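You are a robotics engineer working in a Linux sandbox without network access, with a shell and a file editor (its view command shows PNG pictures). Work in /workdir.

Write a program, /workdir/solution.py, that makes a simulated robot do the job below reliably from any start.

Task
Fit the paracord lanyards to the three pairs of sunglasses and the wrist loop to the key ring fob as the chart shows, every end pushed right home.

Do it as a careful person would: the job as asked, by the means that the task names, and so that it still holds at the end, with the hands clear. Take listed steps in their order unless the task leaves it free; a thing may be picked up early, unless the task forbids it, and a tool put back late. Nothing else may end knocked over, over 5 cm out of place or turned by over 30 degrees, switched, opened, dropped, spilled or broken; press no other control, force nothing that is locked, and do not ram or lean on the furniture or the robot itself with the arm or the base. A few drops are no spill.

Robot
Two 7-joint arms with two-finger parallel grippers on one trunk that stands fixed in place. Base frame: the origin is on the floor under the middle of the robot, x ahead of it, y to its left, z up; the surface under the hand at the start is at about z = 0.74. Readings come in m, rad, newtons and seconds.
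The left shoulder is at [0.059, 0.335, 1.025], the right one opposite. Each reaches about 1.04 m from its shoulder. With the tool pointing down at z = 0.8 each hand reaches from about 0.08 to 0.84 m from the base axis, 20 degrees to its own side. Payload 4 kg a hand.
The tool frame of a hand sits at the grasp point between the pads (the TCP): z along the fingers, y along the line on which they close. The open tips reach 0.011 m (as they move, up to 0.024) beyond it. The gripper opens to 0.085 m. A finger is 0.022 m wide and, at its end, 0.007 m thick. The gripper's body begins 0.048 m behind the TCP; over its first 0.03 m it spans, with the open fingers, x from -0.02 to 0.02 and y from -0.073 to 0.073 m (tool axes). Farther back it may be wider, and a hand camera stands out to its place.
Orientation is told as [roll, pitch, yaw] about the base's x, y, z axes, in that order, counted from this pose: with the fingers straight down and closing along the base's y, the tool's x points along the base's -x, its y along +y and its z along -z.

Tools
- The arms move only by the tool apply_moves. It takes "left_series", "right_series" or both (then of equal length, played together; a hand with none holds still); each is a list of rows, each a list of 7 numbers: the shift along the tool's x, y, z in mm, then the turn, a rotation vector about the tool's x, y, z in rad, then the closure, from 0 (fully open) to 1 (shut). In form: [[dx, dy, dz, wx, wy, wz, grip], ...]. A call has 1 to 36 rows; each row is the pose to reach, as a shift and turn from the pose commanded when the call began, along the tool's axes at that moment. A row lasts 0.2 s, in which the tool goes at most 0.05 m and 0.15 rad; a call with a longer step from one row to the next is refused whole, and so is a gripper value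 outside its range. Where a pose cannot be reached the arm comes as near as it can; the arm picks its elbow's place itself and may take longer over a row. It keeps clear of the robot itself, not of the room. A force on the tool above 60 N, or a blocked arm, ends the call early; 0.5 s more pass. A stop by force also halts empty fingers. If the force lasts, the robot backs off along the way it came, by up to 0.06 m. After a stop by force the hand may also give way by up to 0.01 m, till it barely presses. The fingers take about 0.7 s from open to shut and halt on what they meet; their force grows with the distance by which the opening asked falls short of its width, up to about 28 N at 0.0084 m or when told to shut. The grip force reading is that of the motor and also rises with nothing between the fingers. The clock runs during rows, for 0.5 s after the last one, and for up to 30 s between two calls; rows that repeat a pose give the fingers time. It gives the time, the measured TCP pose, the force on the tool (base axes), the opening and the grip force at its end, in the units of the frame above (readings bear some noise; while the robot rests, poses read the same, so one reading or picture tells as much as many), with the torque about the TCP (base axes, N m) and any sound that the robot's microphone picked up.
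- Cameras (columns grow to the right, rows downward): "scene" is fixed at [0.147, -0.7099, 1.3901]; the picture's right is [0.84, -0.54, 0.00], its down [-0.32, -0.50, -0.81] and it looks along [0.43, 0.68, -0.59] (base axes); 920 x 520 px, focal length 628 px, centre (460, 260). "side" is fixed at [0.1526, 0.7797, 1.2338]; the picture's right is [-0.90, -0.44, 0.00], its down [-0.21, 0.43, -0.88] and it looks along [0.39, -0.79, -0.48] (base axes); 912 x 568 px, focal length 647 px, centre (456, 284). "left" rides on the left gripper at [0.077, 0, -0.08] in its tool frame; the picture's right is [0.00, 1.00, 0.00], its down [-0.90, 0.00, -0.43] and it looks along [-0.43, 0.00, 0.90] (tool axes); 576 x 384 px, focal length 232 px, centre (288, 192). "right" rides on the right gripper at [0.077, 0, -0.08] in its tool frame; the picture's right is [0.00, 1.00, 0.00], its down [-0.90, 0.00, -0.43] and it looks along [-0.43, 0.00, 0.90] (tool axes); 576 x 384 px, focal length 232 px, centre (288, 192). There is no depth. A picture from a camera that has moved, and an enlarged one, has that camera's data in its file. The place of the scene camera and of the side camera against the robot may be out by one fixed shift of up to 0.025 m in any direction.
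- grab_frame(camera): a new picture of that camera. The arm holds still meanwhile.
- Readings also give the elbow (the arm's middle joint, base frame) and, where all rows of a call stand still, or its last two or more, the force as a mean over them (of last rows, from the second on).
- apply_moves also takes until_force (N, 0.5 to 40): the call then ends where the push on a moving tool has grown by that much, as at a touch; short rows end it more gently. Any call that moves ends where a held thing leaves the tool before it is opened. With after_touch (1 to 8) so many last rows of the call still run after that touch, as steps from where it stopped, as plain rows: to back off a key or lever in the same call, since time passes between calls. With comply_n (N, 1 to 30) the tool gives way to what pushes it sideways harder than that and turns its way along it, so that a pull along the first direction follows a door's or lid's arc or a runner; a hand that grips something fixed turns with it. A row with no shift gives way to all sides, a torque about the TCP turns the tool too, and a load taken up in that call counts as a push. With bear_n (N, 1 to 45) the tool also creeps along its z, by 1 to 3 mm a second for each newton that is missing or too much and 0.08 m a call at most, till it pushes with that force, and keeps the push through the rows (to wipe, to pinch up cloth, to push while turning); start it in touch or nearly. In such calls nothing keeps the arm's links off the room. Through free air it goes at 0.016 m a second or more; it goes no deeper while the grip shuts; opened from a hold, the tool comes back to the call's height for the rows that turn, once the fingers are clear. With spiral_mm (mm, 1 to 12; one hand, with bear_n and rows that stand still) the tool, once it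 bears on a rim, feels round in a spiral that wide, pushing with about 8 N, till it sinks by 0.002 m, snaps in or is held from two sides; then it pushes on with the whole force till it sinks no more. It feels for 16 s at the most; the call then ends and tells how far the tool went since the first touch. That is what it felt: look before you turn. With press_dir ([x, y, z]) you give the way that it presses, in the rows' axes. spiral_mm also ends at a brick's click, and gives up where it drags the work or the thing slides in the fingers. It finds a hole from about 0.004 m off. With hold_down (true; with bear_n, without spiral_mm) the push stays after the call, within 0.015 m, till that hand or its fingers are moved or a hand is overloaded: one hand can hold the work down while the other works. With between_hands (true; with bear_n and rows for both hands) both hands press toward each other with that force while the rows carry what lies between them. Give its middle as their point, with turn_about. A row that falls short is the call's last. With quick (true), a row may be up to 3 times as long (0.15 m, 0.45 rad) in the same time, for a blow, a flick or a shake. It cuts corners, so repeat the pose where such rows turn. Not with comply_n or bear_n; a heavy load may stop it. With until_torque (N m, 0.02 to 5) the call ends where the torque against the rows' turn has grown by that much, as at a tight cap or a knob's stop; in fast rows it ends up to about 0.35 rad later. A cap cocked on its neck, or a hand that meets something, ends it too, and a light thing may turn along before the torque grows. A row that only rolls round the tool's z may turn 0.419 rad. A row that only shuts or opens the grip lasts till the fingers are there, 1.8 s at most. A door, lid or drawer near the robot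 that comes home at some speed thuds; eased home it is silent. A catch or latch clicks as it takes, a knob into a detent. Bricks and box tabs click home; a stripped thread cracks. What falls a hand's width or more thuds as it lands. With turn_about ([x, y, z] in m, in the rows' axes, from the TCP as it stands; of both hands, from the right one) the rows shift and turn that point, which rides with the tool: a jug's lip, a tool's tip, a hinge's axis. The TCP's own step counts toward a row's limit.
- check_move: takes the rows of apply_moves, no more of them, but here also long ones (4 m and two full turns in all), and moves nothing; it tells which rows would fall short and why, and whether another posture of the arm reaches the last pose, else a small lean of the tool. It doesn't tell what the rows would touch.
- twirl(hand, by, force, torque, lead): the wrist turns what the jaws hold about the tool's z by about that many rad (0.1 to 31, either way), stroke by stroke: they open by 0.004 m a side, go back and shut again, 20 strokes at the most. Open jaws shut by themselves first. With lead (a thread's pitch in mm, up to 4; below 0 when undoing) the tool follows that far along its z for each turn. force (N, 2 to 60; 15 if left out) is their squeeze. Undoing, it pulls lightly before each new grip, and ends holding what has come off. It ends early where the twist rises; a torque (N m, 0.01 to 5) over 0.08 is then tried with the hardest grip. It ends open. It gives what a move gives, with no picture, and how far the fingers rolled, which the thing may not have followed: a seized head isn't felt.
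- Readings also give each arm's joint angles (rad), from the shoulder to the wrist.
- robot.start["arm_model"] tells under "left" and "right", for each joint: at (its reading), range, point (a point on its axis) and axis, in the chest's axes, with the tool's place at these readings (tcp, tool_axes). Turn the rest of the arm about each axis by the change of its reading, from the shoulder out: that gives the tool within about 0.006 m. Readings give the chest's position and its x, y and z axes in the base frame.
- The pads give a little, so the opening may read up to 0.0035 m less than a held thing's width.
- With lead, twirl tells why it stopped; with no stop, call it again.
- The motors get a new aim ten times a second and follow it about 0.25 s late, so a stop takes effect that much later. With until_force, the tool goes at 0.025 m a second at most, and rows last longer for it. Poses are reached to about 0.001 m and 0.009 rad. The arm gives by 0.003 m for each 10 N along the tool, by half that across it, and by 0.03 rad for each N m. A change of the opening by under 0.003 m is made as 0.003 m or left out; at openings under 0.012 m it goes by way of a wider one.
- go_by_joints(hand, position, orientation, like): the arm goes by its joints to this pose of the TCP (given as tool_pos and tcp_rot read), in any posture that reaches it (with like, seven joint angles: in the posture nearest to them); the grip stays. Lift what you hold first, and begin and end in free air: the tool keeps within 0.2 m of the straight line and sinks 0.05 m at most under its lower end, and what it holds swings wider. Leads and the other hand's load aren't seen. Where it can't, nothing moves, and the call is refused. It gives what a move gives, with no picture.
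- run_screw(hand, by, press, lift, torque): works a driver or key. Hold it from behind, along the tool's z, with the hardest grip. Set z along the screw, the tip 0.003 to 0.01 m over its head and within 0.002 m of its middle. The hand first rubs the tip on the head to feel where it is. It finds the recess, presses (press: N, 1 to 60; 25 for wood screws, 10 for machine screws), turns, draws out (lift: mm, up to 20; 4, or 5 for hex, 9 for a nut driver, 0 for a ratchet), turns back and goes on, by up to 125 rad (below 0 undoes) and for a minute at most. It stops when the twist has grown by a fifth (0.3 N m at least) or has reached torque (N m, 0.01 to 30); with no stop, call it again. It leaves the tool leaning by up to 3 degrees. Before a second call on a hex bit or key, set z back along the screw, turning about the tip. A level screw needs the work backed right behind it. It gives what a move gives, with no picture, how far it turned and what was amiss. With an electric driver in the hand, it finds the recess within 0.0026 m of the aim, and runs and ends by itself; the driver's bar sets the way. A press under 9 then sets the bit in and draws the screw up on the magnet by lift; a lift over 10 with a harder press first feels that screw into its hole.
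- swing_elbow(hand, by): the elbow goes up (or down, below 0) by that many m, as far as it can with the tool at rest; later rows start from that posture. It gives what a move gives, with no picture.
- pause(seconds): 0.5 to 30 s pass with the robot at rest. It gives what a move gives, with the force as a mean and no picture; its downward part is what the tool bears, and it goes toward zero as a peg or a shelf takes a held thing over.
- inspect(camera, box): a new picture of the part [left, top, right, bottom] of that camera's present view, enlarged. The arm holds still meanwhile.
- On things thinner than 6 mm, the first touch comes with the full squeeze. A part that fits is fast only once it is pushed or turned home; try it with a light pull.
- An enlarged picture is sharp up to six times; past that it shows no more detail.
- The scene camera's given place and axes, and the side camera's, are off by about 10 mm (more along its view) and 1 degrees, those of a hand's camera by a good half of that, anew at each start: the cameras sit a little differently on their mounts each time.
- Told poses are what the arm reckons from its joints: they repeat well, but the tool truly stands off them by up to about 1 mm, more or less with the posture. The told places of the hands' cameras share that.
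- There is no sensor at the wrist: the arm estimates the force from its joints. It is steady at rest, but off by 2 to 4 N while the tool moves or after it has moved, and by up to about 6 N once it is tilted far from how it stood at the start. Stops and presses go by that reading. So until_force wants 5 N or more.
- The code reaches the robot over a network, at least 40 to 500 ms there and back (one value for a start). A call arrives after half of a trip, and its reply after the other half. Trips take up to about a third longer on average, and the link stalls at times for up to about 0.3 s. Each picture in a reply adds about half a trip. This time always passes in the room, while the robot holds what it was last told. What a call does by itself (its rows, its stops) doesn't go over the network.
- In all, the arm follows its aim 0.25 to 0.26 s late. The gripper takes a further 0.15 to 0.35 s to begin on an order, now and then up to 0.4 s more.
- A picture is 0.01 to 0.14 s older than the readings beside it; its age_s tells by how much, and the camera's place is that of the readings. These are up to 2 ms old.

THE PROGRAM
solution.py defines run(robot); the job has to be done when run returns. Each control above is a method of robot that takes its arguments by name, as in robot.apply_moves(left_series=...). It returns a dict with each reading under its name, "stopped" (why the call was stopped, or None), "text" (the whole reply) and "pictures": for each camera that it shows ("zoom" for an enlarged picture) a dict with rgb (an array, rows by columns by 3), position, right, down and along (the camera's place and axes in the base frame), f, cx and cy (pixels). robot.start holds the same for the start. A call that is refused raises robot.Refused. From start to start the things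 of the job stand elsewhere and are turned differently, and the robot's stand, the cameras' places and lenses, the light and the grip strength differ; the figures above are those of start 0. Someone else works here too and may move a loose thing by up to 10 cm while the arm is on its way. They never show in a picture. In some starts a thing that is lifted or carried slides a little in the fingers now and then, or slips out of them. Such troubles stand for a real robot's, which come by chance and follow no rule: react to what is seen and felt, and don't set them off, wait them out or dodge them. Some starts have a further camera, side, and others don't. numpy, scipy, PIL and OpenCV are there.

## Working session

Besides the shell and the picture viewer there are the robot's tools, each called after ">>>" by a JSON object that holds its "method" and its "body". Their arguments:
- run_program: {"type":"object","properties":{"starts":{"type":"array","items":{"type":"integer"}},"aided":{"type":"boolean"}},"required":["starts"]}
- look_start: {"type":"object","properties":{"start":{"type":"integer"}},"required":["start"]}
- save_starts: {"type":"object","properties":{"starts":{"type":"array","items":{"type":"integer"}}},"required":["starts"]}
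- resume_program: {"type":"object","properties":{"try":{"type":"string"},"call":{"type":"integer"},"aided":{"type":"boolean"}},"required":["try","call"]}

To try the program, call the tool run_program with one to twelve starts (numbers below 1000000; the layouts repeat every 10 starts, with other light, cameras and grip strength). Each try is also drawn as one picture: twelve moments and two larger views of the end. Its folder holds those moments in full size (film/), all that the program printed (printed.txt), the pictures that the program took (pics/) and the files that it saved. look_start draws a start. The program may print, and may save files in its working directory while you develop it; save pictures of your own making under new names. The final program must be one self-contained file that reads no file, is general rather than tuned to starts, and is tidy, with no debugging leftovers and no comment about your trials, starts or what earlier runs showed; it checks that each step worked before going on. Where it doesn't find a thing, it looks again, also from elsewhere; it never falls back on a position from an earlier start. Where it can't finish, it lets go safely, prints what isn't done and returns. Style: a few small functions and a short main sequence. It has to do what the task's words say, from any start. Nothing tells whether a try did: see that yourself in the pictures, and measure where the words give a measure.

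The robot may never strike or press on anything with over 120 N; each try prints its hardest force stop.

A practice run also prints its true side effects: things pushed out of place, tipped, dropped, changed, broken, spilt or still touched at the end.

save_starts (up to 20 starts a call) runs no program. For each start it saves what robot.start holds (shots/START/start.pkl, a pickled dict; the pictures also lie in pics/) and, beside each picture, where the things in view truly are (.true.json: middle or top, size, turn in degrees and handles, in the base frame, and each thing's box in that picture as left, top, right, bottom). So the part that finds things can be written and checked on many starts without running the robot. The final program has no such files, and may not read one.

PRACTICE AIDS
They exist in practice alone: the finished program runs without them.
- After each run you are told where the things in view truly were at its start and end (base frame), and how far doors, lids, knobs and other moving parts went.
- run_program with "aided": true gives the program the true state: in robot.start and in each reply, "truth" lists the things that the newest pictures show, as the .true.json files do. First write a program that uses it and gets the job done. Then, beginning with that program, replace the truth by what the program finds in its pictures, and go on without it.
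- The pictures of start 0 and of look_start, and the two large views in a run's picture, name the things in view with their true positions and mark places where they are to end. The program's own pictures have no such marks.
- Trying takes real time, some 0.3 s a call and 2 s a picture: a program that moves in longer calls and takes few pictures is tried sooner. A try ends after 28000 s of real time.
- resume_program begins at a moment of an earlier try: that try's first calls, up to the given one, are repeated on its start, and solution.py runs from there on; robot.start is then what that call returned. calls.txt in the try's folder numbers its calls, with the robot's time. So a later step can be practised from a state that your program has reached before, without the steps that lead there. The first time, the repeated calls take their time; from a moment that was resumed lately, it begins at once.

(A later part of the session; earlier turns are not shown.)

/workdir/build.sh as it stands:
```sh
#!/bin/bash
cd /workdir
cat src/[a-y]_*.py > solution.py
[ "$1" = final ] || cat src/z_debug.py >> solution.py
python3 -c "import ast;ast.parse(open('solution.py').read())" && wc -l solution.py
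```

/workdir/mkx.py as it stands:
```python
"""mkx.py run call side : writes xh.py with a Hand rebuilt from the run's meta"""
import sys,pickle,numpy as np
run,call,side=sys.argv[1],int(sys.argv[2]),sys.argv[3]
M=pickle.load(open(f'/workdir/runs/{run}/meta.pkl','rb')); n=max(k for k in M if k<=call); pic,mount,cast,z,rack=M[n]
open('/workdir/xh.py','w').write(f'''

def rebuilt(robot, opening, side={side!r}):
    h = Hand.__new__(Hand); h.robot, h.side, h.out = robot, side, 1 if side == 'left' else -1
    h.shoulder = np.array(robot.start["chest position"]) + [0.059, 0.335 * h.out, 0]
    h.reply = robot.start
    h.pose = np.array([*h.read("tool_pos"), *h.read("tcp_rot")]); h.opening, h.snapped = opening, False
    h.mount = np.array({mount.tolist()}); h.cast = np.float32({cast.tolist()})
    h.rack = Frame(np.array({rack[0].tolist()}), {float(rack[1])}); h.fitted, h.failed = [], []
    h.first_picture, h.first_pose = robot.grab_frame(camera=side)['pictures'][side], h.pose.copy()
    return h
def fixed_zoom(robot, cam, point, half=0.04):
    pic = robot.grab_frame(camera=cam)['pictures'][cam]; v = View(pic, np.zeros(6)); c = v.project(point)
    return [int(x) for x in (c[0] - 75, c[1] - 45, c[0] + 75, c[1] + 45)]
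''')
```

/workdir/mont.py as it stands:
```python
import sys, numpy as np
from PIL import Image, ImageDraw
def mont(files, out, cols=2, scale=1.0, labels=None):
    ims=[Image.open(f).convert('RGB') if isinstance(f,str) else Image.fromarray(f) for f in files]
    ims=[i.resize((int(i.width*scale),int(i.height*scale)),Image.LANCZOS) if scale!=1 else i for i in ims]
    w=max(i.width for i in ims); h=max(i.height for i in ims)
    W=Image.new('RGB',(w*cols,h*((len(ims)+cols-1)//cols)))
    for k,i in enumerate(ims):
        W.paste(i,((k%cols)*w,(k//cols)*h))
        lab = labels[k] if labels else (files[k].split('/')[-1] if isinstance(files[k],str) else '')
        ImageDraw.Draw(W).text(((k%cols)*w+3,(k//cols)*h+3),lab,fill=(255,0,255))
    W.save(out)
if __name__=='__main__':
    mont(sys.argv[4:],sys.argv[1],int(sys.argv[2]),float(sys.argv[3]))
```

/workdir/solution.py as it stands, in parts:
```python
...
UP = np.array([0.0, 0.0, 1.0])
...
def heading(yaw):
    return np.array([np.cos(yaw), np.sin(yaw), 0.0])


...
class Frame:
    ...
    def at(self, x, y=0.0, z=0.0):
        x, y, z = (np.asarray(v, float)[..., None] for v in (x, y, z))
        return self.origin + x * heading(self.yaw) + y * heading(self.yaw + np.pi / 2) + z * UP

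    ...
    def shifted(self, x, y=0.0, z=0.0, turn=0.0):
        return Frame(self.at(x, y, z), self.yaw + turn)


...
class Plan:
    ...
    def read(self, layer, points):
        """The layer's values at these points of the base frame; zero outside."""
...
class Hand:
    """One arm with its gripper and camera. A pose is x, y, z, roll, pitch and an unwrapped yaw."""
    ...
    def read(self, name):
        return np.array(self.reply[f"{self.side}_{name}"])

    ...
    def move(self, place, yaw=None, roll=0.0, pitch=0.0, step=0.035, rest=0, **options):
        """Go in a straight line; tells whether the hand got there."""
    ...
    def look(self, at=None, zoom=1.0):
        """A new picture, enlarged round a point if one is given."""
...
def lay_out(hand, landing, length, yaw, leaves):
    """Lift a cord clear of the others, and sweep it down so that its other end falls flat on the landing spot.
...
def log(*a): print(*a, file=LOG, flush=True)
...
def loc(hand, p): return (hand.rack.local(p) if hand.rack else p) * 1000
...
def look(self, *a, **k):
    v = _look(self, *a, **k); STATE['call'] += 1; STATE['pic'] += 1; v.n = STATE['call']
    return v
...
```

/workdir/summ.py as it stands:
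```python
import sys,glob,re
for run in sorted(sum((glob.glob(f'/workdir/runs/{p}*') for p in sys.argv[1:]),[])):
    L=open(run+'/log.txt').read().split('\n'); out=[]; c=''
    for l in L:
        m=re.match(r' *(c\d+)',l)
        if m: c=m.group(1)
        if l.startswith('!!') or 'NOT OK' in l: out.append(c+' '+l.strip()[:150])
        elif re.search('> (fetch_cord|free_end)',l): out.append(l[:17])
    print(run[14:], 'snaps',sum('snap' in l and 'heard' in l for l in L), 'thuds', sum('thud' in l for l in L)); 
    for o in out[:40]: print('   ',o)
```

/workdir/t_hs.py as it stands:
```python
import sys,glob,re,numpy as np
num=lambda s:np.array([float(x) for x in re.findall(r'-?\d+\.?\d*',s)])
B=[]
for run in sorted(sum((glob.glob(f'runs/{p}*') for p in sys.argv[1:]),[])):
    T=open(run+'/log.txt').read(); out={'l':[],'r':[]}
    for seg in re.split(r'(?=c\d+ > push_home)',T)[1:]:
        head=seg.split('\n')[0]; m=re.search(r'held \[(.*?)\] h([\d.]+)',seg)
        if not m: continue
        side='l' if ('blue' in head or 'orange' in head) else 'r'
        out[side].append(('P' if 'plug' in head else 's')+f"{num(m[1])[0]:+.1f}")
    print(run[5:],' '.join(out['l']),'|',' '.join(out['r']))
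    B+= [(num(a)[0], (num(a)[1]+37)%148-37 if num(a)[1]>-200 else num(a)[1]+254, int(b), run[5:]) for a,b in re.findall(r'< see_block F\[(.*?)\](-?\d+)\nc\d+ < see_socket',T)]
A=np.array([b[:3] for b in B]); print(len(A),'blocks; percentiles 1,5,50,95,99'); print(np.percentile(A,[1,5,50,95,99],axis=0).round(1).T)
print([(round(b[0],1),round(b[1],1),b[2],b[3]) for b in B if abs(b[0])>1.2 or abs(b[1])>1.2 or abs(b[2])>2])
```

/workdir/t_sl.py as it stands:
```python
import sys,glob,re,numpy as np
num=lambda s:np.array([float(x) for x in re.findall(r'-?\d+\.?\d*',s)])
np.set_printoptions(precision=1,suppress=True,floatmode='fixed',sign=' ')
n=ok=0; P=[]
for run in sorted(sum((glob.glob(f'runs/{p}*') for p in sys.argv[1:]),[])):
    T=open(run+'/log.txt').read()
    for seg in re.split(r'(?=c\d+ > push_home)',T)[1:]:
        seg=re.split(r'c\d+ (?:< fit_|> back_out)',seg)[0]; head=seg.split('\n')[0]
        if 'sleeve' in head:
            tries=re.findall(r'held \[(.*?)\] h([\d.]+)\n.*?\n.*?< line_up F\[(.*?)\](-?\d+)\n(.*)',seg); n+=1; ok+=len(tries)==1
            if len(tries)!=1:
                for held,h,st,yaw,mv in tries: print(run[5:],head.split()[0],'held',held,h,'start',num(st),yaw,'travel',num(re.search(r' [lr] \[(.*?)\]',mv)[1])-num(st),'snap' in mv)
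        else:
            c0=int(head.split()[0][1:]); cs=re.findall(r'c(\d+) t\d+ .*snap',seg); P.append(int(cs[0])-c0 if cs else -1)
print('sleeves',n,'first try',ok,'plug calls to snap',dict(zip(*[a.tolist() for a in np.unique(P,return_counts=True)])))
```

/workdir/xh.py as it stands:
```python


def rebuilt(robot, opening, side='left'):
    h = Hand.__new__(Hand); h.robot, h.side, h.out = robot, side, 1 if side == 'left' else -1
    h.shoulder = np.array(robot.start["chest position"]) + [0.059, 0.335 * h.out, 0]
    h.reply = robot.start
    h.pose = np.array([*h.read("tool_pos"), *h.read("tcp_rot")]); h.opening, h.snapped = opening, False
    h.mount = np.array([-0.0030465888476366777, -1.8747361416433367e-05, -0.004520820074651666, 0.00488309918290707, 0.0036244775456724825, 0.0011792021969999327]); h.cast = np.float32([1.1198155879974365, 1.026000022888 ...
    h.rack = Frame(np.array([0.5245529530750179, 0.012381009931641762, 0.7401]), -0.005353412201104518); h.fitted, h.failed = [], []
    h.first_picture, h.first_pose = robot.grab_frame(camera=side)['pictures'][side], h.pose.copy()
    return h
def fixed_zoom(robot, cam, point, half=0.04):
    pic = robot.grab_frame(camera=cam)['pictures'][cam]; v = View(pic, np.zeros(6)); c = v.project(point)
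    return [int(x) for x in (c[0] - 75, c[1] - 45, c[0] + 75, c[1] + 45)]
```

```bash
cd /workdir && python3 summ.py 047 | cut -c1-170; python3 t_sl.py 047; python3 t_hs.py 047
```

```text
047_start210 snaps 14 thuds 0
    c324 > fetch_cord
    c454 !! All ends are home.
047_start211 snaps 14 thuds 0
    c91 > fetch_cord 
    c301 > fetch_cord
    c384 > fetch_cord
    c395 c395 t682 move r [ 119.7 -331.8  324.2] err [-0.2 -1.9 11.8] yaw0.26 w3.2 F [ 1.2 -0.5  0.7] NOT OK q=[-0.5  1.1 -1.8  0.7  1.4  2.1  3.1]
    c516 !! All ends are home.
047_start212 snaps 14 thuds 0
    c432 !! All ends are home.
047_start213 snaps 14 thuds 0
    c438 !! All ends are home.
047_start214 snaps 14 thuds 0
    c337 > free_end (
    c375 > fetch_cord
    c515 !! All ends are home.
047_start215 snaps 14 thuds 0
    c333 > fetch_cord
    c464 !! All ends are home.
047_start216 snaps 5 thuds 0
    c91 !! left hand: the right blue plug did not snap home
    c133 !! left hand: the blue block is not in sight
    c163 !! left hand: the blue block is not in sight
    c192 !! left hand: the blue block is not in sight
    c221 !! left hand: the blue block is not in sight
    c250 !! left hand: the blue block is not in sight
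    c279 !! left hand: the blue block is not in sight
    c308 !! left hand: the blue block is not in sight
    c337 !! left hand: the blue block is not in sight
    c409 !! left hand: something is in the way at the orange sleeve
    c415 > free_end (
    c431 > free_end (
    c447 > free_end (
    c451 !! left hand: the cord is not between the fingers
    c483 > fetch_cord
    c577 !! right hand: the blue block is not in sight
    c618 !! right hand: the blue block is not in sight
    c659 !! right hand: the blue block is not in sight
    c700 !! right hand: the blue block is not in sight
    c741 !! right hand: the blue block is not in sight
    c782 !! right hand: the blue block is not in sight
    c823 !! right hand: the blue block is not in sight
    c864 !! right hand: the blue block is not in sight
    c885 !! Not fitted: right blue plug, left blue plug, left blue sleeve, left green sleeve, left green plug, right green plug, right green sleeve, left yello
047_start217 snaps 14 thuds 0
    c345 !! right hand: the end is not between the fingers
    c359 > fetch_cord
    c488 !! All ends are home.
047_start218 snaps 14 thuds 0
    c431 !! All ends are home.
047_start219 snaps 14 thuds 0
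    c453 !! right hand: the end is not between the fingers
    c513 !! All ends are home.
047_start212 c230 held  0.7 -0.5 19.8 start [-39.4 200.6  60.2] 0 travel [24.6 -0.5 -0.4] False
047_start212 c230 held  1.  -0.3 19.8 start [-30.9 213.6  61.4] -5 travel [38.7 -3.8 -4.0] True
047_start214 c131 held -0.5  0.2 19.7 start [-38.1  50.9  60.1] 0 travel [26.0  0.4 -0.7] False
047_start214 c131 held -0.7  0.2 19.7 start [-27.3  67.8  61.3] -6 travel [21.5 -2.4 -2.3] True
047_start214 c243 held -1.3  0.6 19.5 start [-36.9 199.8  59.9] 0 travel [49.2 -1.7  0.1] False
047_start214 c243 held -1.8  0.5 19.5 start [-26.9 221.1  61.1] -10 travel [26.9 -3.6 -1.6] True
047_start214 c444 held -0.9 -0.2 19.2 start [ -37.0 -200.2   59.6] 0 travel [25.4  0.0 -0.7] False
047_start214 c444 held -0.8  0.2 19.2 start [ -27.1 -212.1   60.8] 4 travel [20.8  1.5 -0.2] True
sleeves 57 first try 53 plug calls to snap {-1: 2, 7: 72, 12: 1, 17: 1}
047_start210 P-1.8 s+0.1 P-2.7 s-0.1 P-1.1 s-0.1 P-0.2 s+0.5 | P+0.9 s+0.1 P+0.3 s+0.5 P-0.3 P-0.5
047_start211 s-0.2 P+0.0 s+0.5 P+2.3 P+2.3 s+1.2 P+1.9 s+0.4 | P-0.1 s+1.3 s+1.1 P+1.9 P+2.4 P+2.1
047_start212 P+2.0 s+0.1 P+1.3 s+0.7 P+2.2 s+3.4 P+2.0 s+0.7 | P+1.0 s+0.2 P+0.8 s+0.9 P+1.0 P+1.6
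047_start213 P+1.0 s+0.4 P+1.8 s+0.7 P+0.6 s+0.9 P+0.0 s-0.2 | P+0.7 s+0.7 P+0.9 s-0.3 P+0.6 P-0.9
047_start214 P-0.9 s-0.1 P+2.2 s-0.5 s+0.2 P-0.6 P+1.1 s-1.3 | P-0.5 s-0.7 P+0.0 s-0.9 P-1.3 P+0.1
047_start215 P+2.4 s+2.9 P+3.2 s+0.3 P+1.9 s+0.6 P+2.1 s+0.3 | P+1.6 s+1.4 P+2.5 s+1.9 P+1.0 P-0.2
047_start216 P+1.2 s+0.7 P+2.4 s+1.8 P+1.1 s+0.8 | 
047_start217 P+2.4 s+1.3 P+1.8 s+1.3 P+2.7 s+0.5 P+2.5 s+1.3 | P+0.3 s+0.3 s+0.9 P+0.7 P+0.1 P+1.0
047_start218 P-0.2 s+0.3 P-1.0 s-0.5 P-0.2 s-0.7 P-0.5 s-0.4 | P-3.1 s-1.1 P-2.6 s-2.1 P-2.3 P-1.3
047_start219 P+0.7 s-1.3 P+0.8 s-0.1 P+0.6 s-0.6 P+0.8 s-0.5 | P-1.9 s-0.1 P+0.0 s-1.3 P-0.1 P-0.7 P-0.4
77 blocks; percentiles 1,5,50,95,99
[[-2.2 -0.4  0.2  1.1  1.6]
 [-1.  -0.9 -0.1  0.7  1.3]
 [-1.  -1.   0.   1.   1. ]]
[(np.float64(1.9), np.float64(-0.3), 1, '047_start212'), (np.float64(1.4), np.float64(0.4), 1, '047_start214'), (np.float64(1.5), np.float64(0.9), 0, '047_start214'), (np.float64(-0.1), np.float64(1.6), 0, '047_start217'), (np.float64(-2.4), np.float64(-0.3), 1, '047_start217'), (np.float64(-2.2), np.float64(0.1), 1, '047_start219')]
```

```bash
cd /workdir/runs/047_start216 && sed -n '2,66p' log.txt | cut -c1-165; ls d0[2-9]* d1[0-3]* h0* | tr '\n' ' '
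```

```text
mount [-1.  -0.8 -0.4 -8.9  0.1 -7.7] rack [571.  66. 740.] 0.0
c19 > measure_rack ()
survey [22] bp[-33 250]-179/0.98c0.00
   c24 t44 move l [-80.1  80.1  24.1] err [  0.1   0.  -24. ] yaw0.00 w17.9 F [ 0.  -1.3  1.3]  stopped in row 21 (left hand): FORCE
c27 < see_block F[ 5.4 -2.8 28. ]0
c29 < see_block F[  5.8 145.4  28. ]0
mount [-1.  -0.8 -0.4 -8.9  0.1 -7.7] rack [576.4  63.4 740.4] -0.16431144043667414
c29 > fit_first_end ((right blue sleeve, right blue plug))
survey [31, 33, 36] bp[-98 330]174/1.00c0.00 op[-46 338]-180/1.00c0.13X bp[-40 251]179/1.00c0.00 op[ 27 274]180/1.00c0.00 bs[169 304]-6/0.98c0.00X
c39 < see_block F[ 0.4 -0.1 28. ]0
c39 < see_socket F[  0.4 -12.6  20.3]0
c39 < landing_spot F[-75.  157.4   0. ]90
   c44 t74 move l [-45.2 251.3  25.3] err [-0.1  0.2  0.4] yaw3.12 w17.9 F [ 0.4 -0.5  0.3] 
c45 > lay_out (F[-75.  157.4   0. ]90, 272.0, -2.9, 3138.7)
c54 > push_home (right blue plug, F[  0.4 -12.6  20.3]0, 19.4)
   held [ 1.2 -0.5] h19.4
   c57 t98 move l [-32.7 -12.   39.3] err [ 0.3 -0.1  0.4] yaw-0.00 w12.2 F [1.4 1.2 1.2] 
c57 < line_up F[-32.4 -12.1  39.7]0
   c59 t101 move l [-24.  -12.1  39.7] err [ 2.6 -0.   0. ] yaw-0.00 w12.2 F [-3.6  0.5  1.3] 
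   c60 t103 move l [-23.7 -13.2  39.3] err [8.3 1.1 1.6] yaw-0.00 w12.2 F [-11.9   0.6   2.2] 
   c64 t110 move l [-23.4 -13.1  37.9] err [8.  1.  1.5] yaw-0.00 w12.2 F [-12.    2.1   2. ] 
   c67 t115 move l [-23.9 -12.3  41.8] err [ 2.5  0.2 -0.6] yaw-0.00 w12.2 F [-3.8  0.4  2.6] 
   c68 t118 move l [-23.5 -12.7  42.3] err [8.1 0.6 0.1] yaw-0.00 w12.2 F [-12.5   2.5   4.7] 
   c71 t122 move l [-24.  -11.1  40.3] err [ 2.6  0.5 -0.6] yaw-0.00 w12.2 F [-5.  -0.4  0.3] 
   c72 t125 move l [-23.7 -11.6  40. ] err [8.3 1.  0.9] yaw-0.00 w12.2 F [-14.3   0.6   2. ] 
   c75 t130 move l [-24.  -14.1  39.6] err [2.6 0.5 0.1] yaw-0.00 w12.2 F [-5.8  0.8  1. ] 
   c76 t132 move l [-23.7 -14.5  39.2] err [8.3 0.9 1.7] yaw-0.00 w12.2 F [-14.    1.6   1.6] 
   c80 t139 move l [-21.1 -12.2  35.5] err [5.7 0.2 2.4] yaw-0.00 w12.2 F [-9.5  1.8 -0.9] 
   c81 t141 move l [-19.8 -12.2  36.6] err [54.4  0.2  1.3] yaw-0.01 w12.2 F [-1.8  1.6  0.3]  stopped in row 5 (left hand): FORCE
   c86 t149 move l [-21.5 -12.7  36.1] err [46.1  0.7  1.6] yaw-0.01 w12.2 F [-3.  -0.2 -1. ]  stopped in row 14 (left hand): FORCE
   c91 t156 move l [-21.8 -13.   34.5] err [46.4  1.   4.2] yaw-0.02 w12.2 F [-2.5  1.8  0.1]  stopped in row 14 (left hand): FORCE
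!! left hand: the right blue plug did not snap home
c92 > back_out ()
   c97 t171 move l [-44.2 252.   25.3] err [-1.1 -0.5  0.4] yaw3.12 w12.2 F [-1.4  0.9  1.4] 
c104 > fit_first_end ((right blue sleeve, right blue plug))
survey [106, 108, 111] op[-45 338]-180/1.00c0.12X bp[-98 329]174/1.00c0.00 op[ 27 273]179/1.00c0.00 bp[-45 256]-172/1.00c0.00 bs[169 304]-6/0.98c0.00X bs[-73 141]88/
c114 < see_tip F[ -7.6 -56.1  40. ]0
c114 < see_socket F[ -7.6 -56.1  40. ]0
c114 < landing_spot F[-75.   63.9   0. ]90
   c118 t206 move l [-71.8 153.9  25.6] err [-0.4  0.3  0.1] yaw1.53 w17.9 F [ 0.6 -0.2  1.6] 
c119 > lay_out (F[-75.   63.9   0. ]90, 272.0, -2.9, 3138.7)
c127 > push_home (right blue sleeve, F[ -7.6 -56.1  40. ]0, 19.7)
   held [ 0.7 -0.6] h19.7
   c130 t226 move l [-34.1 -55.6  60.1] err [-0.2  0.1  0. ] yaw-0.00 w12.2 F [-1.8  0.1  0. ] 
c130 < line_up F[-34.3 -55.5  60.1]0
   c131 t234 move l [ -7.6 -60.4  58.9] err [23.3  4.9  1.2] yaw-0.02 w12.2 F [-0.9  1.4  0.6]  heard: snap stopped in row 32 (left hand): FORCE
c133 < fit_first_end right blue sleeve
c133 > fit_second_end (right blue plug, right blue sleeve)
survey [136] bp[-83  35]87/1.00c0.00
survey [136, 138] bp[-83  35]87/1.00c0.00 op[ 26 274]-180/1.00c0.00
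survey [136, 138, 140] bp[-83  35]87/1.00c0.00 op[ 26 274]-180/1.00c0.00
!! left hand: the blue block is not in sight
c160 > back_out ()
c163 > fit_second_end (right blue plug, right blue sleeve)
survey [165] bp[-83  34]88/1.00c0.00
survey [165, 167] bp[-83  34]88/1.00c0.00 op[ 26 275]-179/1.00c0.00
survey [165, 167, 169] bp[-83  34]88/1.00c0.00 op[ 26 275]-179/1.00c0.00
!! left hand: the blue block is not in sight
c189 > back_out ()
c192 > fit_second_end (right blue plug, right blue sleeve)
survey [194] bp[-83  35]88/1.00c0.00
survey [194, 196] bp[-83  35]88/1.00c0.00 op[ 26 275]-179/1.00c0.00
survey [194, 196, 198] bp[-83  35]88/1.00c0.00 op[ 26 275]-179/1.00c0.00
!! left hand: the blue block is not in sight
c218 > back_out ()
d022_add.jpg d027_see_block.jpg d029_see_block.jpg d031_add.jpg d033_add.jpg d036_add.jpg d039_see_block.jpg d042_take_end.jpg d106_add.jpg d108_add.jpg d111_add.jpg d114_see_tip.jpg d116_take_end.jpg d136_add.jpg d138_add.jpg h056.jpg 
```

```bash
cd /workdir/runs/047_start216 && python3 ../../mont.py ../../v/m.png 3 1 d039_see_block.jpg d042_take_end.jpg h056.jpg d106_add.jpg d114_see_tip.jpg $(ls d14*_see_block.jpg | head -1); ls film; grep -n ' 9[0-9]\.\| 1[0-7][0-9]\.' calls.txt | cut -d: -f2 | tr '\n' ';' | sed 's/ s apply_moves//g'
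```

```text
00_0s.png
01_44s.png
02_93s.png
03_132s.png
04_216s.png
05_307s.png
06_472s.png
07_653s.png
08_811s.png
09_954s.png
10_1176s.png
11_1338s.png
52 90.0;53 91.6;54 93.1;55 95.6;56 95.7 s inspect;57 97.6;58 98.4;59 100.8;60 103.2;61 104.7;62 105.7;63 108.1;64 110.5;65 112.0;66 112.8;67 115.3;68 117.7;69 119.1;70 119.9;71 122.3;72 124.8;73 126.2;74 127.1;75 129.7;76 132.1;77 133.5;78 134.3;79 136.8;80 139.2;81 140.9;82 142.1;83 143.1;84 144.4;85 145.2;86 148.6;87 149.8;88 150.8;89 152.0;90 152.8;91 156.2;92 160.2;93 161.8;94 166.6;95 168.2;96 169.2;97 171.3;98 172.8;99 174.0;100 175.2;101 176.0;
```

View /workdir/v/m.png

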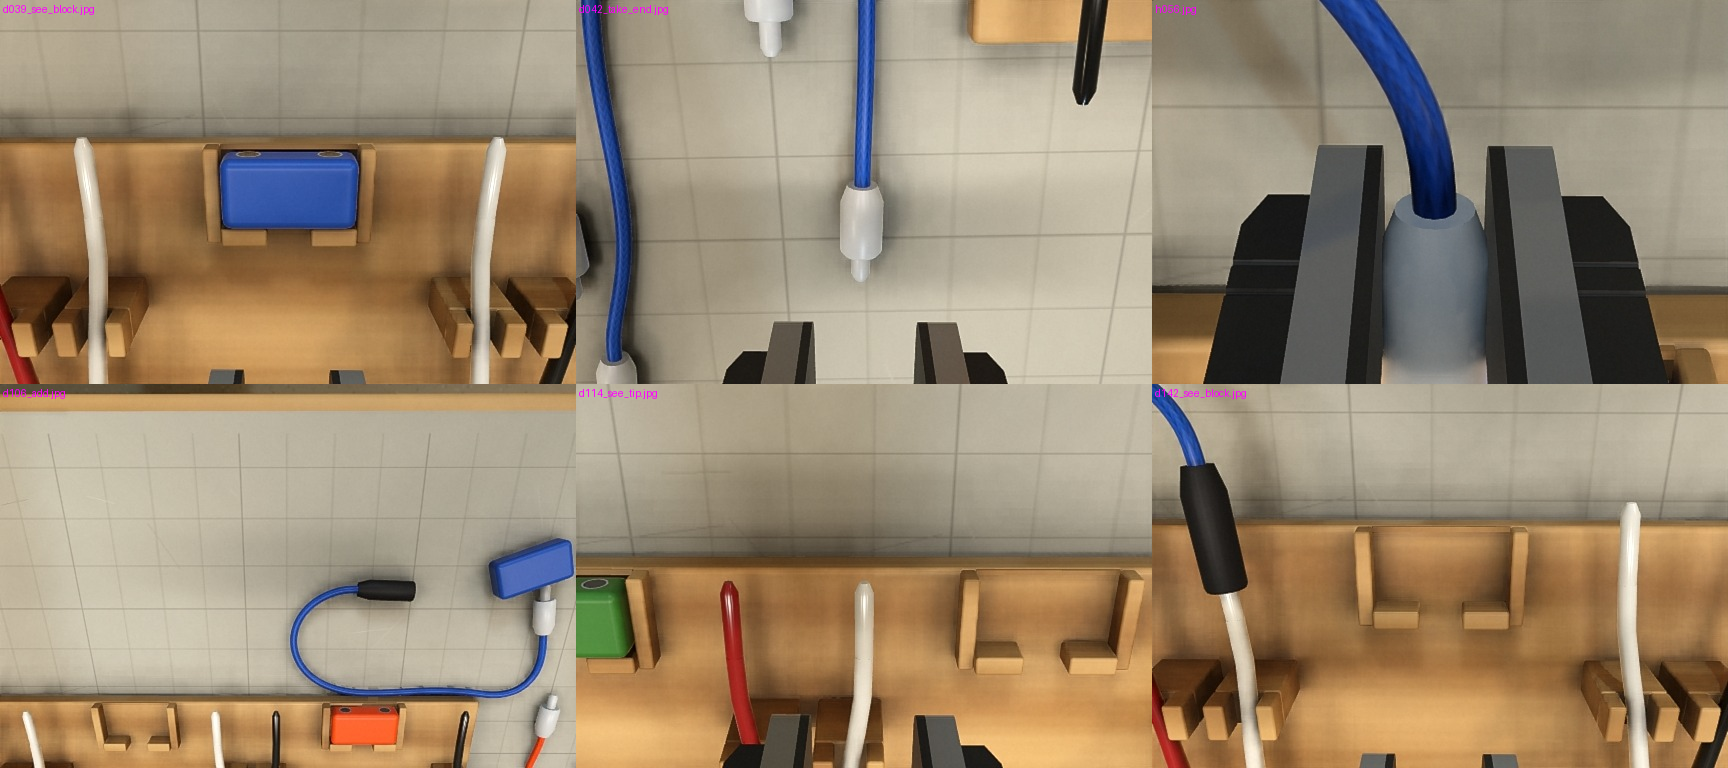

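```bash
cd /workdir && python3 mkx.py 047_start216 45 left && cat > x.py <<'E'

def run(robot):
    h = rebuilt(robot, 0.0); ims = []
    h.pose[3:5] = 0
    def snap():
        ims.append(h.look(h.place + 0.011 * heading(h.pose[5]) - 0.0195 * UP, 4).rgb)
        log(h.reply['t'], loc(h, h.read('tool_pos')), h.read('force'), h.read('width'), h.read('grasp_force'))
    snap()
    _p = Hand.play
    def p(self, *a, **k):
        r = _p(self, *a, **k); snap(); return r
    Hand.play = p
    lay_out(h, h.rack.shifted(-0.075, 0.1574, 0, np.pi / 2), 0.272, h.rack.yaw, h.rack.yaw + np.pi)
    h.move(h.rack.at(-0.0424, -0.012, 0.0597), h.rack.yaw, step=0.015, rest=1)
    ims = [cv2.resize(i[:, 128:448], None, fx=1, fy=1) for i in ims]
    while len(ims) % 6: ims.append(ims[0] * 0)
    cv2.imwrite('m.jpg', np.vstack([np.hstack(ims[k:k + 6]) for k in range(0, len(ims), 6)])[..., ::-1])
E
./build.sh; cat xh.py x.py >> solution.py
```

```text
1212 solution.py
```

>>> {"method": "resume_program", "body": {"try": "047_start216", "call": 45}}

```text
start 216: the program ran to its end; ended at 98 s after 22 calls; force stops 0; side effects: blue cord r a is still touched; picture: runs/048_start216/film.png
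truly, at the start (base frame, m): orange lanyard cord middle [0.736, 0.337, 0.743]; orange cord sleeve middle [0.887, 0.332, 0.746], turned -91.0 degrees; orange cord plug middle [0.587, 0.337, 0.746], turned -91.0 degrees; orange lanyard cord middle [0.665, 0.403, 0.743]; orange cord plug middle [0.516, 0.402, 0.746], turned -90.0 degrees; orange cord sleeve middle [0.816, 0.403, 0.746], turned -90.0 degrees; blue lanyard cord middle [0.612, 0.378, 0.743]; blue cord sleeve middle [0.762, 0.365, 0.746], turned -96.0 degrees; blue cord plug middle [0.464, 0.395, 0.746], turned -96.0 degrees; blue lanyard cord middle [0.67, 0.311, 0.743]; blue cord plug middle [0.521, 0.315, 0.746], turned -92.0 degrees; blue cord sleeve middle [0.82, 0.304, 0.746], turned -92.0 degrees; green lanyard cord middle [0.657, -0.299, 0.743]; green cord sleeve middle [0.797, -0.352, 0.746], turned -111.0 degrees; green cord plug middle [0.518, -0.245, 0.746], turned -111.0 degrees; green lanyard cord middle [0.676, -0.301, 0.743]
truly, at the end (base frame, m): orange lanyard cord middle [0.736, 0.337, 0.743]; orange cord sleeve middle [0.887, 0.332, 0.746], turned -91.0 degrees; orange cord plug middle [0.587, 0.337, 0.746], turned -91.0 degrees; orange lanyard cord middle [0.665, 0.403, 0.743]; orange cord plug middle [0.516, 0.402, 0.746], turned -90.0 degrees; orange cord sleeve middle [0.816, 0.403, 0.746], turned -90.0 degrees; blue lanyard cord middle [0.612, 0.378, 0.743]; blue cord sleeve middle [0.762, 0.365, 0.746], turned -96.0 degrees; blue cord plug middle [0.464, 0.395, 0.746], turned -96.0 degrees; blue lanyard cord middle [0.492, 0.09, 0.75]; blue cord plug middle [0.543, 0.051, 0.783], turned 90.0 degrees; blue cord sleeve middle [0.504, 0.22, 0.746], turned -37.0 degrees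; green lanyard cord middle [0.657, -0.299, 0.743]; green cord sleeve middle [0.797, -0.352, 0.746], turned -111.0 degrees; green cord plug middle [0.518, -0.245, 0.746], turned -111.0 degrees; green lanyard cord middle [0.676, -0.301, 0.743]
```

```bash
cd /workdir && cut -c1-160 runs/048_*/log.txt
```

```text
75.5 [-45.1 251.2  25.5] [ 0.4 -0.5  0.3] 0.0122 23.1
c1 > lay_out (F[-75.  157.4   0. ]90, 272.0, -2.9, 3138.7)
77.1 [-45.5 251.3 105.9] [ 1.6  0.6 -1.4] 0.0122 22.3
79.4 [-45.2 252.2 352.6] [ 0.6  0.1 -1.2] 0.0122 22.8
80.4 [-56.3 251.9 352. ] [ 0.7  0.8 -0.2] 0.0122 23.3
85.3 [-57.3 201.6 352.2] [ 1.7  0.1 -1. ] 0.0122 22.7
88.0 [-56.8 188.  352. ] [-0.4  0.6  0.3] 0.0122 22.9
89.5 [-56.6 188.5 307. ] [ 0.   1.2 -0.3] 0.0122 22.6
91.8 [-57.3  68.7 279.2] [-1.  -0.1  2.5] 0.0122 22.6
93.5 [-57.9 -12.  230.4] [0.  0.6 1.1] 0.0122 22.6
95.1 [-57.9 -33.2 169.2] [0.1 0.5 1.7] 0.0122 22.5
97.8 [-43.3 -11.2  59.9] [0.4 1.3 0.7] 0.0122 22.6
```

View /workdir/runs/048_start216/m.jpg

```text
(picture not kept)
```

```bash
cd /workdir && ls && wc -l src/* && cat build.sh && cat src/a_core.py src/b_cal.py
```

```text
ba.py
base.py
build.sh
colors.py
e1.py
e2.py
e3.py
e4.py
e5.py
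ed.py
geo.py
lib.py
mkx.py
mont.py
pics
runs
shots
slip.py
solution.py
src
src_026
src_030
src_038
start0
summ.py
t_bcol.py
t_blk.py
t_blk2.py
t_blk3.py
t_blk4.py
t_cal.py
t_cal2.py
t_cast.py
t_ccol.py
t_chroma.py
t_e4.py
t_e5.py
t_e6.py
t_e7.py
t_ends.py
t_ends2.py
t_ends3.py
t_expo.py
t_fing.py
t_fol.py
t_h2.py
t_held.py
t_hs.py
t_land.py
t_len.py
t_off.py
t_ov.py
t_pairs.py
t_rack.py
t_rack2.py
t_rack3.py
t_show.py
t_sl.py
t_targets.py
t_tip.py
v
x.py
x_lay.py
xh.py
  172 src/a_core.py
   47 src/b_cal.py
  151 src/c_ends.py
   43 src/d_targets.py
  136 src/e_hand.py
   69 src/f_setup.py
  503 src/g_work.py
   91 src/z_debug.py
 1212 total
#!/bin/bash
cd /workdir
cat src/[a-y]_*.py > solution.py
[ "$1" = final ] || cat src/z_debug.py >> solution.py
python3 -c "import ast;ast.parse(open('solution.py').read())" && wc -l solution.py
"""Fit the lanyards to three pairs of sunglasses and the wrist loop to the key ring fob.

Each hand calibrates its camera, measures the rack and fits the cords that lie on its side. It takes a
cord by one end, lays it out in front of the rack and pushes that end home; then the other end follows.
As on the chart, a lanyard joins an arm's tip to the nearer hole in the block of its own colour.
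Lengths are in metres and angles in radians.
"""
from contextlib import suppress
from dataclasses import dataclass

import cv2
import numpy as np
from scipy.ndimage import median_filter
from scipy.optimize import least_squares
from scipy.spatial.transform import Rotation

UP = np.array([0.0, 0.0, 1.0])
TABLE_Z = 0.74

# The rack, in its own frame: the origin on the table under the middle of the blue block's face,
# x the way the ends are pushed on, y to the left. Holes and tips lie to either side of a nest's middle.
NEST_Y = {"orange": 0.148, "blue": 0.0, "green": -0.148, "yellow": -0.254}
BOARD_X, BOARD_Y, BOARD_Z = (-0.004, 0.17), {1: 0.22, -1: -0.286}, 0.012
BLOCK = (0.022, 0.042, 0.016)
HOLE_Y, HOLE_Z = 0.0125, 0.020
TIP_X, TIP_Y, TIP_Z = -0.009, 0.056, 0.040

# The cords and their ends. Distances along an end count from where the cord enters it.
CORD = {"orange": 0.272, "blue": 0.272, "green": 0.272, "yellow": 0.25}
RADIUS = 0.006
LENGTH = {"plug": 0.030, "sleeve": 0.033}
OUTLINE = {"plug": [(0, 0.004), (0.0047, 0.006), (0.0212, 0.006), (0.0214, 0.0028), (0.028, 0.0028), (0.030, 0.0018)],
           "sleeve": [(0, 0.004), (0.007, 0.006), (0.033, 0.006)]}
HOLD = {"plug": 0.0045, "sleeve": 0.013}  # where the fingers grip an end
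REAR = {"plug": -0.0212, "sleeve": -0.0155}  # where a fitted end begins, from its hole or tip
GAP = 0.006  # between an end and its hole or tip before the push

# The hands.
CAMERA = np.array([0.077, 0.0, -0.08])  # in the tool's frame
FINGER = 0.0237  # from the tool's point to the tips of the nearly shut fingers
OPEN = 0.018  # wide enough for an end, and narrow enough for the room beside it
CLEAR_Z = 0.11  # the height that clears the rack
LEANS = (0.0, -0.1, -0.2, -0.3, -0.4, -0.5)
POSTURE = [-0.2, 0.7, -0.7, 1.6, 0.5, 1.1, 2.4]

# Hue and its spread in degrees, and the least saturation.
CORD_HUES = {"orange": (13, 9, 0.48), "yellow": (48, 11, 0.52), "green": (109, 30, 0.33), "blue": (224, 20, 0.38)}
BLOCK_HUES = {"orange": (12, 13, 0.33), "yellow": (54, 16, 0.44), "green": (110, 36, 0.22), "blue": (224, 24, 0.26)}
WOOD_HUE = (33, 19, 0.27)
LEAST_SCORE = {"plug": 0.76, "sleeve": 0.6}  # for an outline to count as an end


class Trouble(Exception):
    """A step did not work."""


def wrap(angle):
    return (angle + np.pi) % (2 * np.pi) - np.pi


def heading(yaw):
    return np.array([np.cos(yaw), np.sin(yaw), 0.0])


@dataclass
class Frame:
    """A level frame: a place, and a turn about the vertical."""
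    origin: np.ndarray
    yaw: float

    def at(self, x, y=0.0, z=0.0):
        x, y, z = (np.asarray(v, float)[..., None] for v in (x, y, z))
        return self.origin + x * heading(self.yaw) + y * heading(self.yaw + np.pi / 2) + z * UP

    def local(self, points):
        return (points - self.origin) @ np.column_stack([heading(self.yaw), heading(self.yaw + np.pi / 2), UP])

    def shifted(self, x, y=0.0, z=0.0, turn=0.0):
        return Frame(self.at(x, y, z), self.yaw + turn)


# ---------------------------------------------------------------- pictures

class View:
    """A picture and its camera, corrected by the error of the camera's mount."""

    def __init__(self, picture, mount):
        told = np.column_stack([picture["right"], picture["down"], picture["along"]])
        self.picture = picture
        self.rgb = picture["rgb"]
        self.position = picture["position"] + told @ mount[:3]
        self.axes = told @ Rotation.from_rotvec(mount[3:]).as_matrix()
        self.f = picture["f"]
        self.centre = np.array([picture["cx"], picture["cy"]]) - 0.5

    def project(self, points):
        seen = (points - self.position) @ self.axes
        return self.centre + self.f * seen[..., :2] / np.maximum(seen[..., 2:], 1e-6)

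    def rays(self, pixels):
        slopes = (np.asarray(pixels, float) - self.centre) / self.f
        rays = np.concatenate([slopes, np.ones_like(slopes[..., :1])], -1) @ self.axes.T
        return rays / np.linalg.norm(rays, axis=-1, keepdims=True)

    def on_level(self, pixels, z):
        rays = self.rays(pixels)
        return self.position + rays * (z - self.position[2]) / rays[..., 2:]

    def sample(self, points):
        """The colours at a grid of points, and which of them the picture shows above the fingers."""
        pixels = self.project(points).astype(np.float32)
        height, width = self.rgb.shape[:2]
        lowest = min(height - 1, self.centre[1] + 0.13 * self.f)
        shown = ((pixels >= 0) & (pixels <= [width - 1, lowest])).all(-1)
        colours = cv2.remap(self.rgb.astype(np.float32), pixels, None, cv2.INTER_LINEAR,
                            borderMode=cv2.BORDER_REPLICATE)
        return colours, shown


def grid(frame, x_span, y_span, pitch):
    """Points in the frame's plane; rows run along its x and columns along its y."""
    xs = np.arange(x_span[0], x_span[1] + pitch / 2, pitch)
    ys = np.arange(y_span[0], y_span[1] + pitch / 2, pitch)
    return frame.at(xs[:, None], ys[None, :])


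def colour_cast(rgb):
    """The camera's colour for grey, taken from the mat: the brightest pale thing that is not overexposed."""
    pixels = rgb[:220:2, ::2].reshape(-1, 3).astype(np.float32) + 1
    pale = pixels[(pixels.min(1) > 0.62 * pixels.max(1)) & (pixels.max(1) < 253)]
    if not len(pale):
        return np.ones(3, np.float32)
    mat = pale[pale[:, 1] >= 0.8 * np.percentile(pale[:, 1], 95)]
    return np.median(mat / mat.mean(1, keepdims=True), 0)


def ramp(values, low, high):
    return np.clip((values - low) / (high - low), 0, 1)


def hsv(image):
    return cv2.cvtColor(image / np.float32(255), cv2.COLOR_RGB2HSV)


def tint(image, middle, spread, least):
    """How much each pixel of a white-balanced image has this hue and saturation, from 0 to 1."""
    hue, saturation, value = cv2.split(hsv(image))
    off = np.abs((hue - middle + 180) % 360 - 180)
    return ramp(off, 1.2 * spread, 0.7 * spread) * ramp(saturation, least - 0.1, least + 0.1) * ramp(value, 0.08, 0.18)


def peak(scores):
    return np.unravel_index(np.argmax(scores), scores.shape)


def spot_rack(view):
    """The rack's frame, from the row of coloured blocks on its wooden board, or None."""
    pitch, best, rack, cast = 0.002, 0.45, None, colour_cast(view.rgb)
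    for yaw in np.radians(np.arange(-12, 12.1, 1.0)):
        points = grid(Frame(UP * (TABLE_Z + BOARD_Z + BLOCK[2]), yaw), (0.25, 0.85), (-0.45, 0.45), pitch)
        image = view.sample(points)[0] / cast
        blocks = []
        for colour in ("orange", "blue", "green"):
            shade = tint(image, *BLOCK_HUES[colour])
            block = cv2.blur(shade, (21, 11)) - cv2.blur(shade, (41, 21))
            blocks.append(np.roll(block, -round(NEST_Y[colour] / pitch), 1) / 0.75)
        board = np.roll(cv2.blur(tint(image, *WOOD_HUE), (201, 25)), -25, 0)
        score = (np.mean(blocks, 0) + np.min(blocks, 0)) / 2 * ramp(board, 0.1, 0.3)
        if score.max() > best:
            best = score.max()
            rack = Frame(points[peak(score)], yaw).shifted(-BLOCK[0] / 2, 0, -BOARD_Z - BLOCK[2])
    return rack


# ---------------------------------------------------------------- calibration

def features(view, frame):
    """Upright SIFT features of the view's top-down picture: their pixels, rough places and descriptions."""
    pitch, half = 0.0007, 0.2
    colours, shown = view.sample(grid(frame, (-half, half), (-half, half), pitch))
    grey = cv2.createCLAHE(2.0, (6, 6)).apply(cv2.cvtColor(colours, cv2.COLOR_RGB2GRAY).astype(np.uint8))
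    sift = cv2.SIFT_create(1500, contrastThreshold=0.015, enable_precise_upscale=True)
    found = sift.detect(grey, cv2.erode(shown.astype(np.uint8), np.ones((15, 15), np.uint8)))
    upright = {key.pt: cv2.KeyPoint(*key.pt, key.size, 0, key.response, key.octave) for key in found}
    keys, descriptions = sift.compute(grey, list(upright.values()))
    if len(keys) < 10:
        raise Trouble("the camera shows too little to calibrate it")
    spots = np.array([key.pt for key in keys]) * pitch - half
    places = frame.at(spots[:, 1], spots[:, 0])
    return view.project(places), places, descriptions


def matches(one, other):
    """The pixels of the features that two views share."""
    near = np.linalg.norm(one[1][:, None] - other[1][None], axis=2) < 0.04
    pairs = cv2.BFMatcher().knnMatch(one[2], other[2], k=2, mask=near.astype(np.uint8))
    good = [pair[0] for pair in pairs if len(pair) == 2 and pair[0].distance < 0.7 * pair[1].distance]
    return one[0][[m.queryIdx for m in good]], other[0][[m.trainIdx for m in good]]


def solve_mount(pictures, frame):
    """The error of the camera's mount that makes the rays to shared features meet."""
    found = [features(View(picture, np.zeros(6)), frame) for picture in pictures]
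    shared = [(i, j, *matches(found[i], found[j])) for i in range(len(found)) for j in range(i)]

    def misses(mount):
        views, gaps = [View(picture, mount) for picture in pictures], []
        for i, j, pixels_i, pixels_j in shared:
            rays_i, rays_j = views[i].rays(pixels_i), views[j].rays(pixels_j)
            base = views[j].position - views[i].position
            spread = np.hypot(*(np.linalg.norm(np.cross(rays, base), axis=1) for rays in (rays_i, rays_j)))
            gaps.append(views[i].f * np.cross(rays_i, rays_j) @ base / spread)
        return np.concatenate(gaps)

    mount = np.zeros(6)
    for scale in (3.0, 1.0, 0.3):
        fit = least_squares(misses, mount, loss="cauchy", f_scale=scale, x_scale=0.01)
        mount = fit.x
    return mount, np.count_nonzero(np.abs(fit.fun) < 0.5)
```

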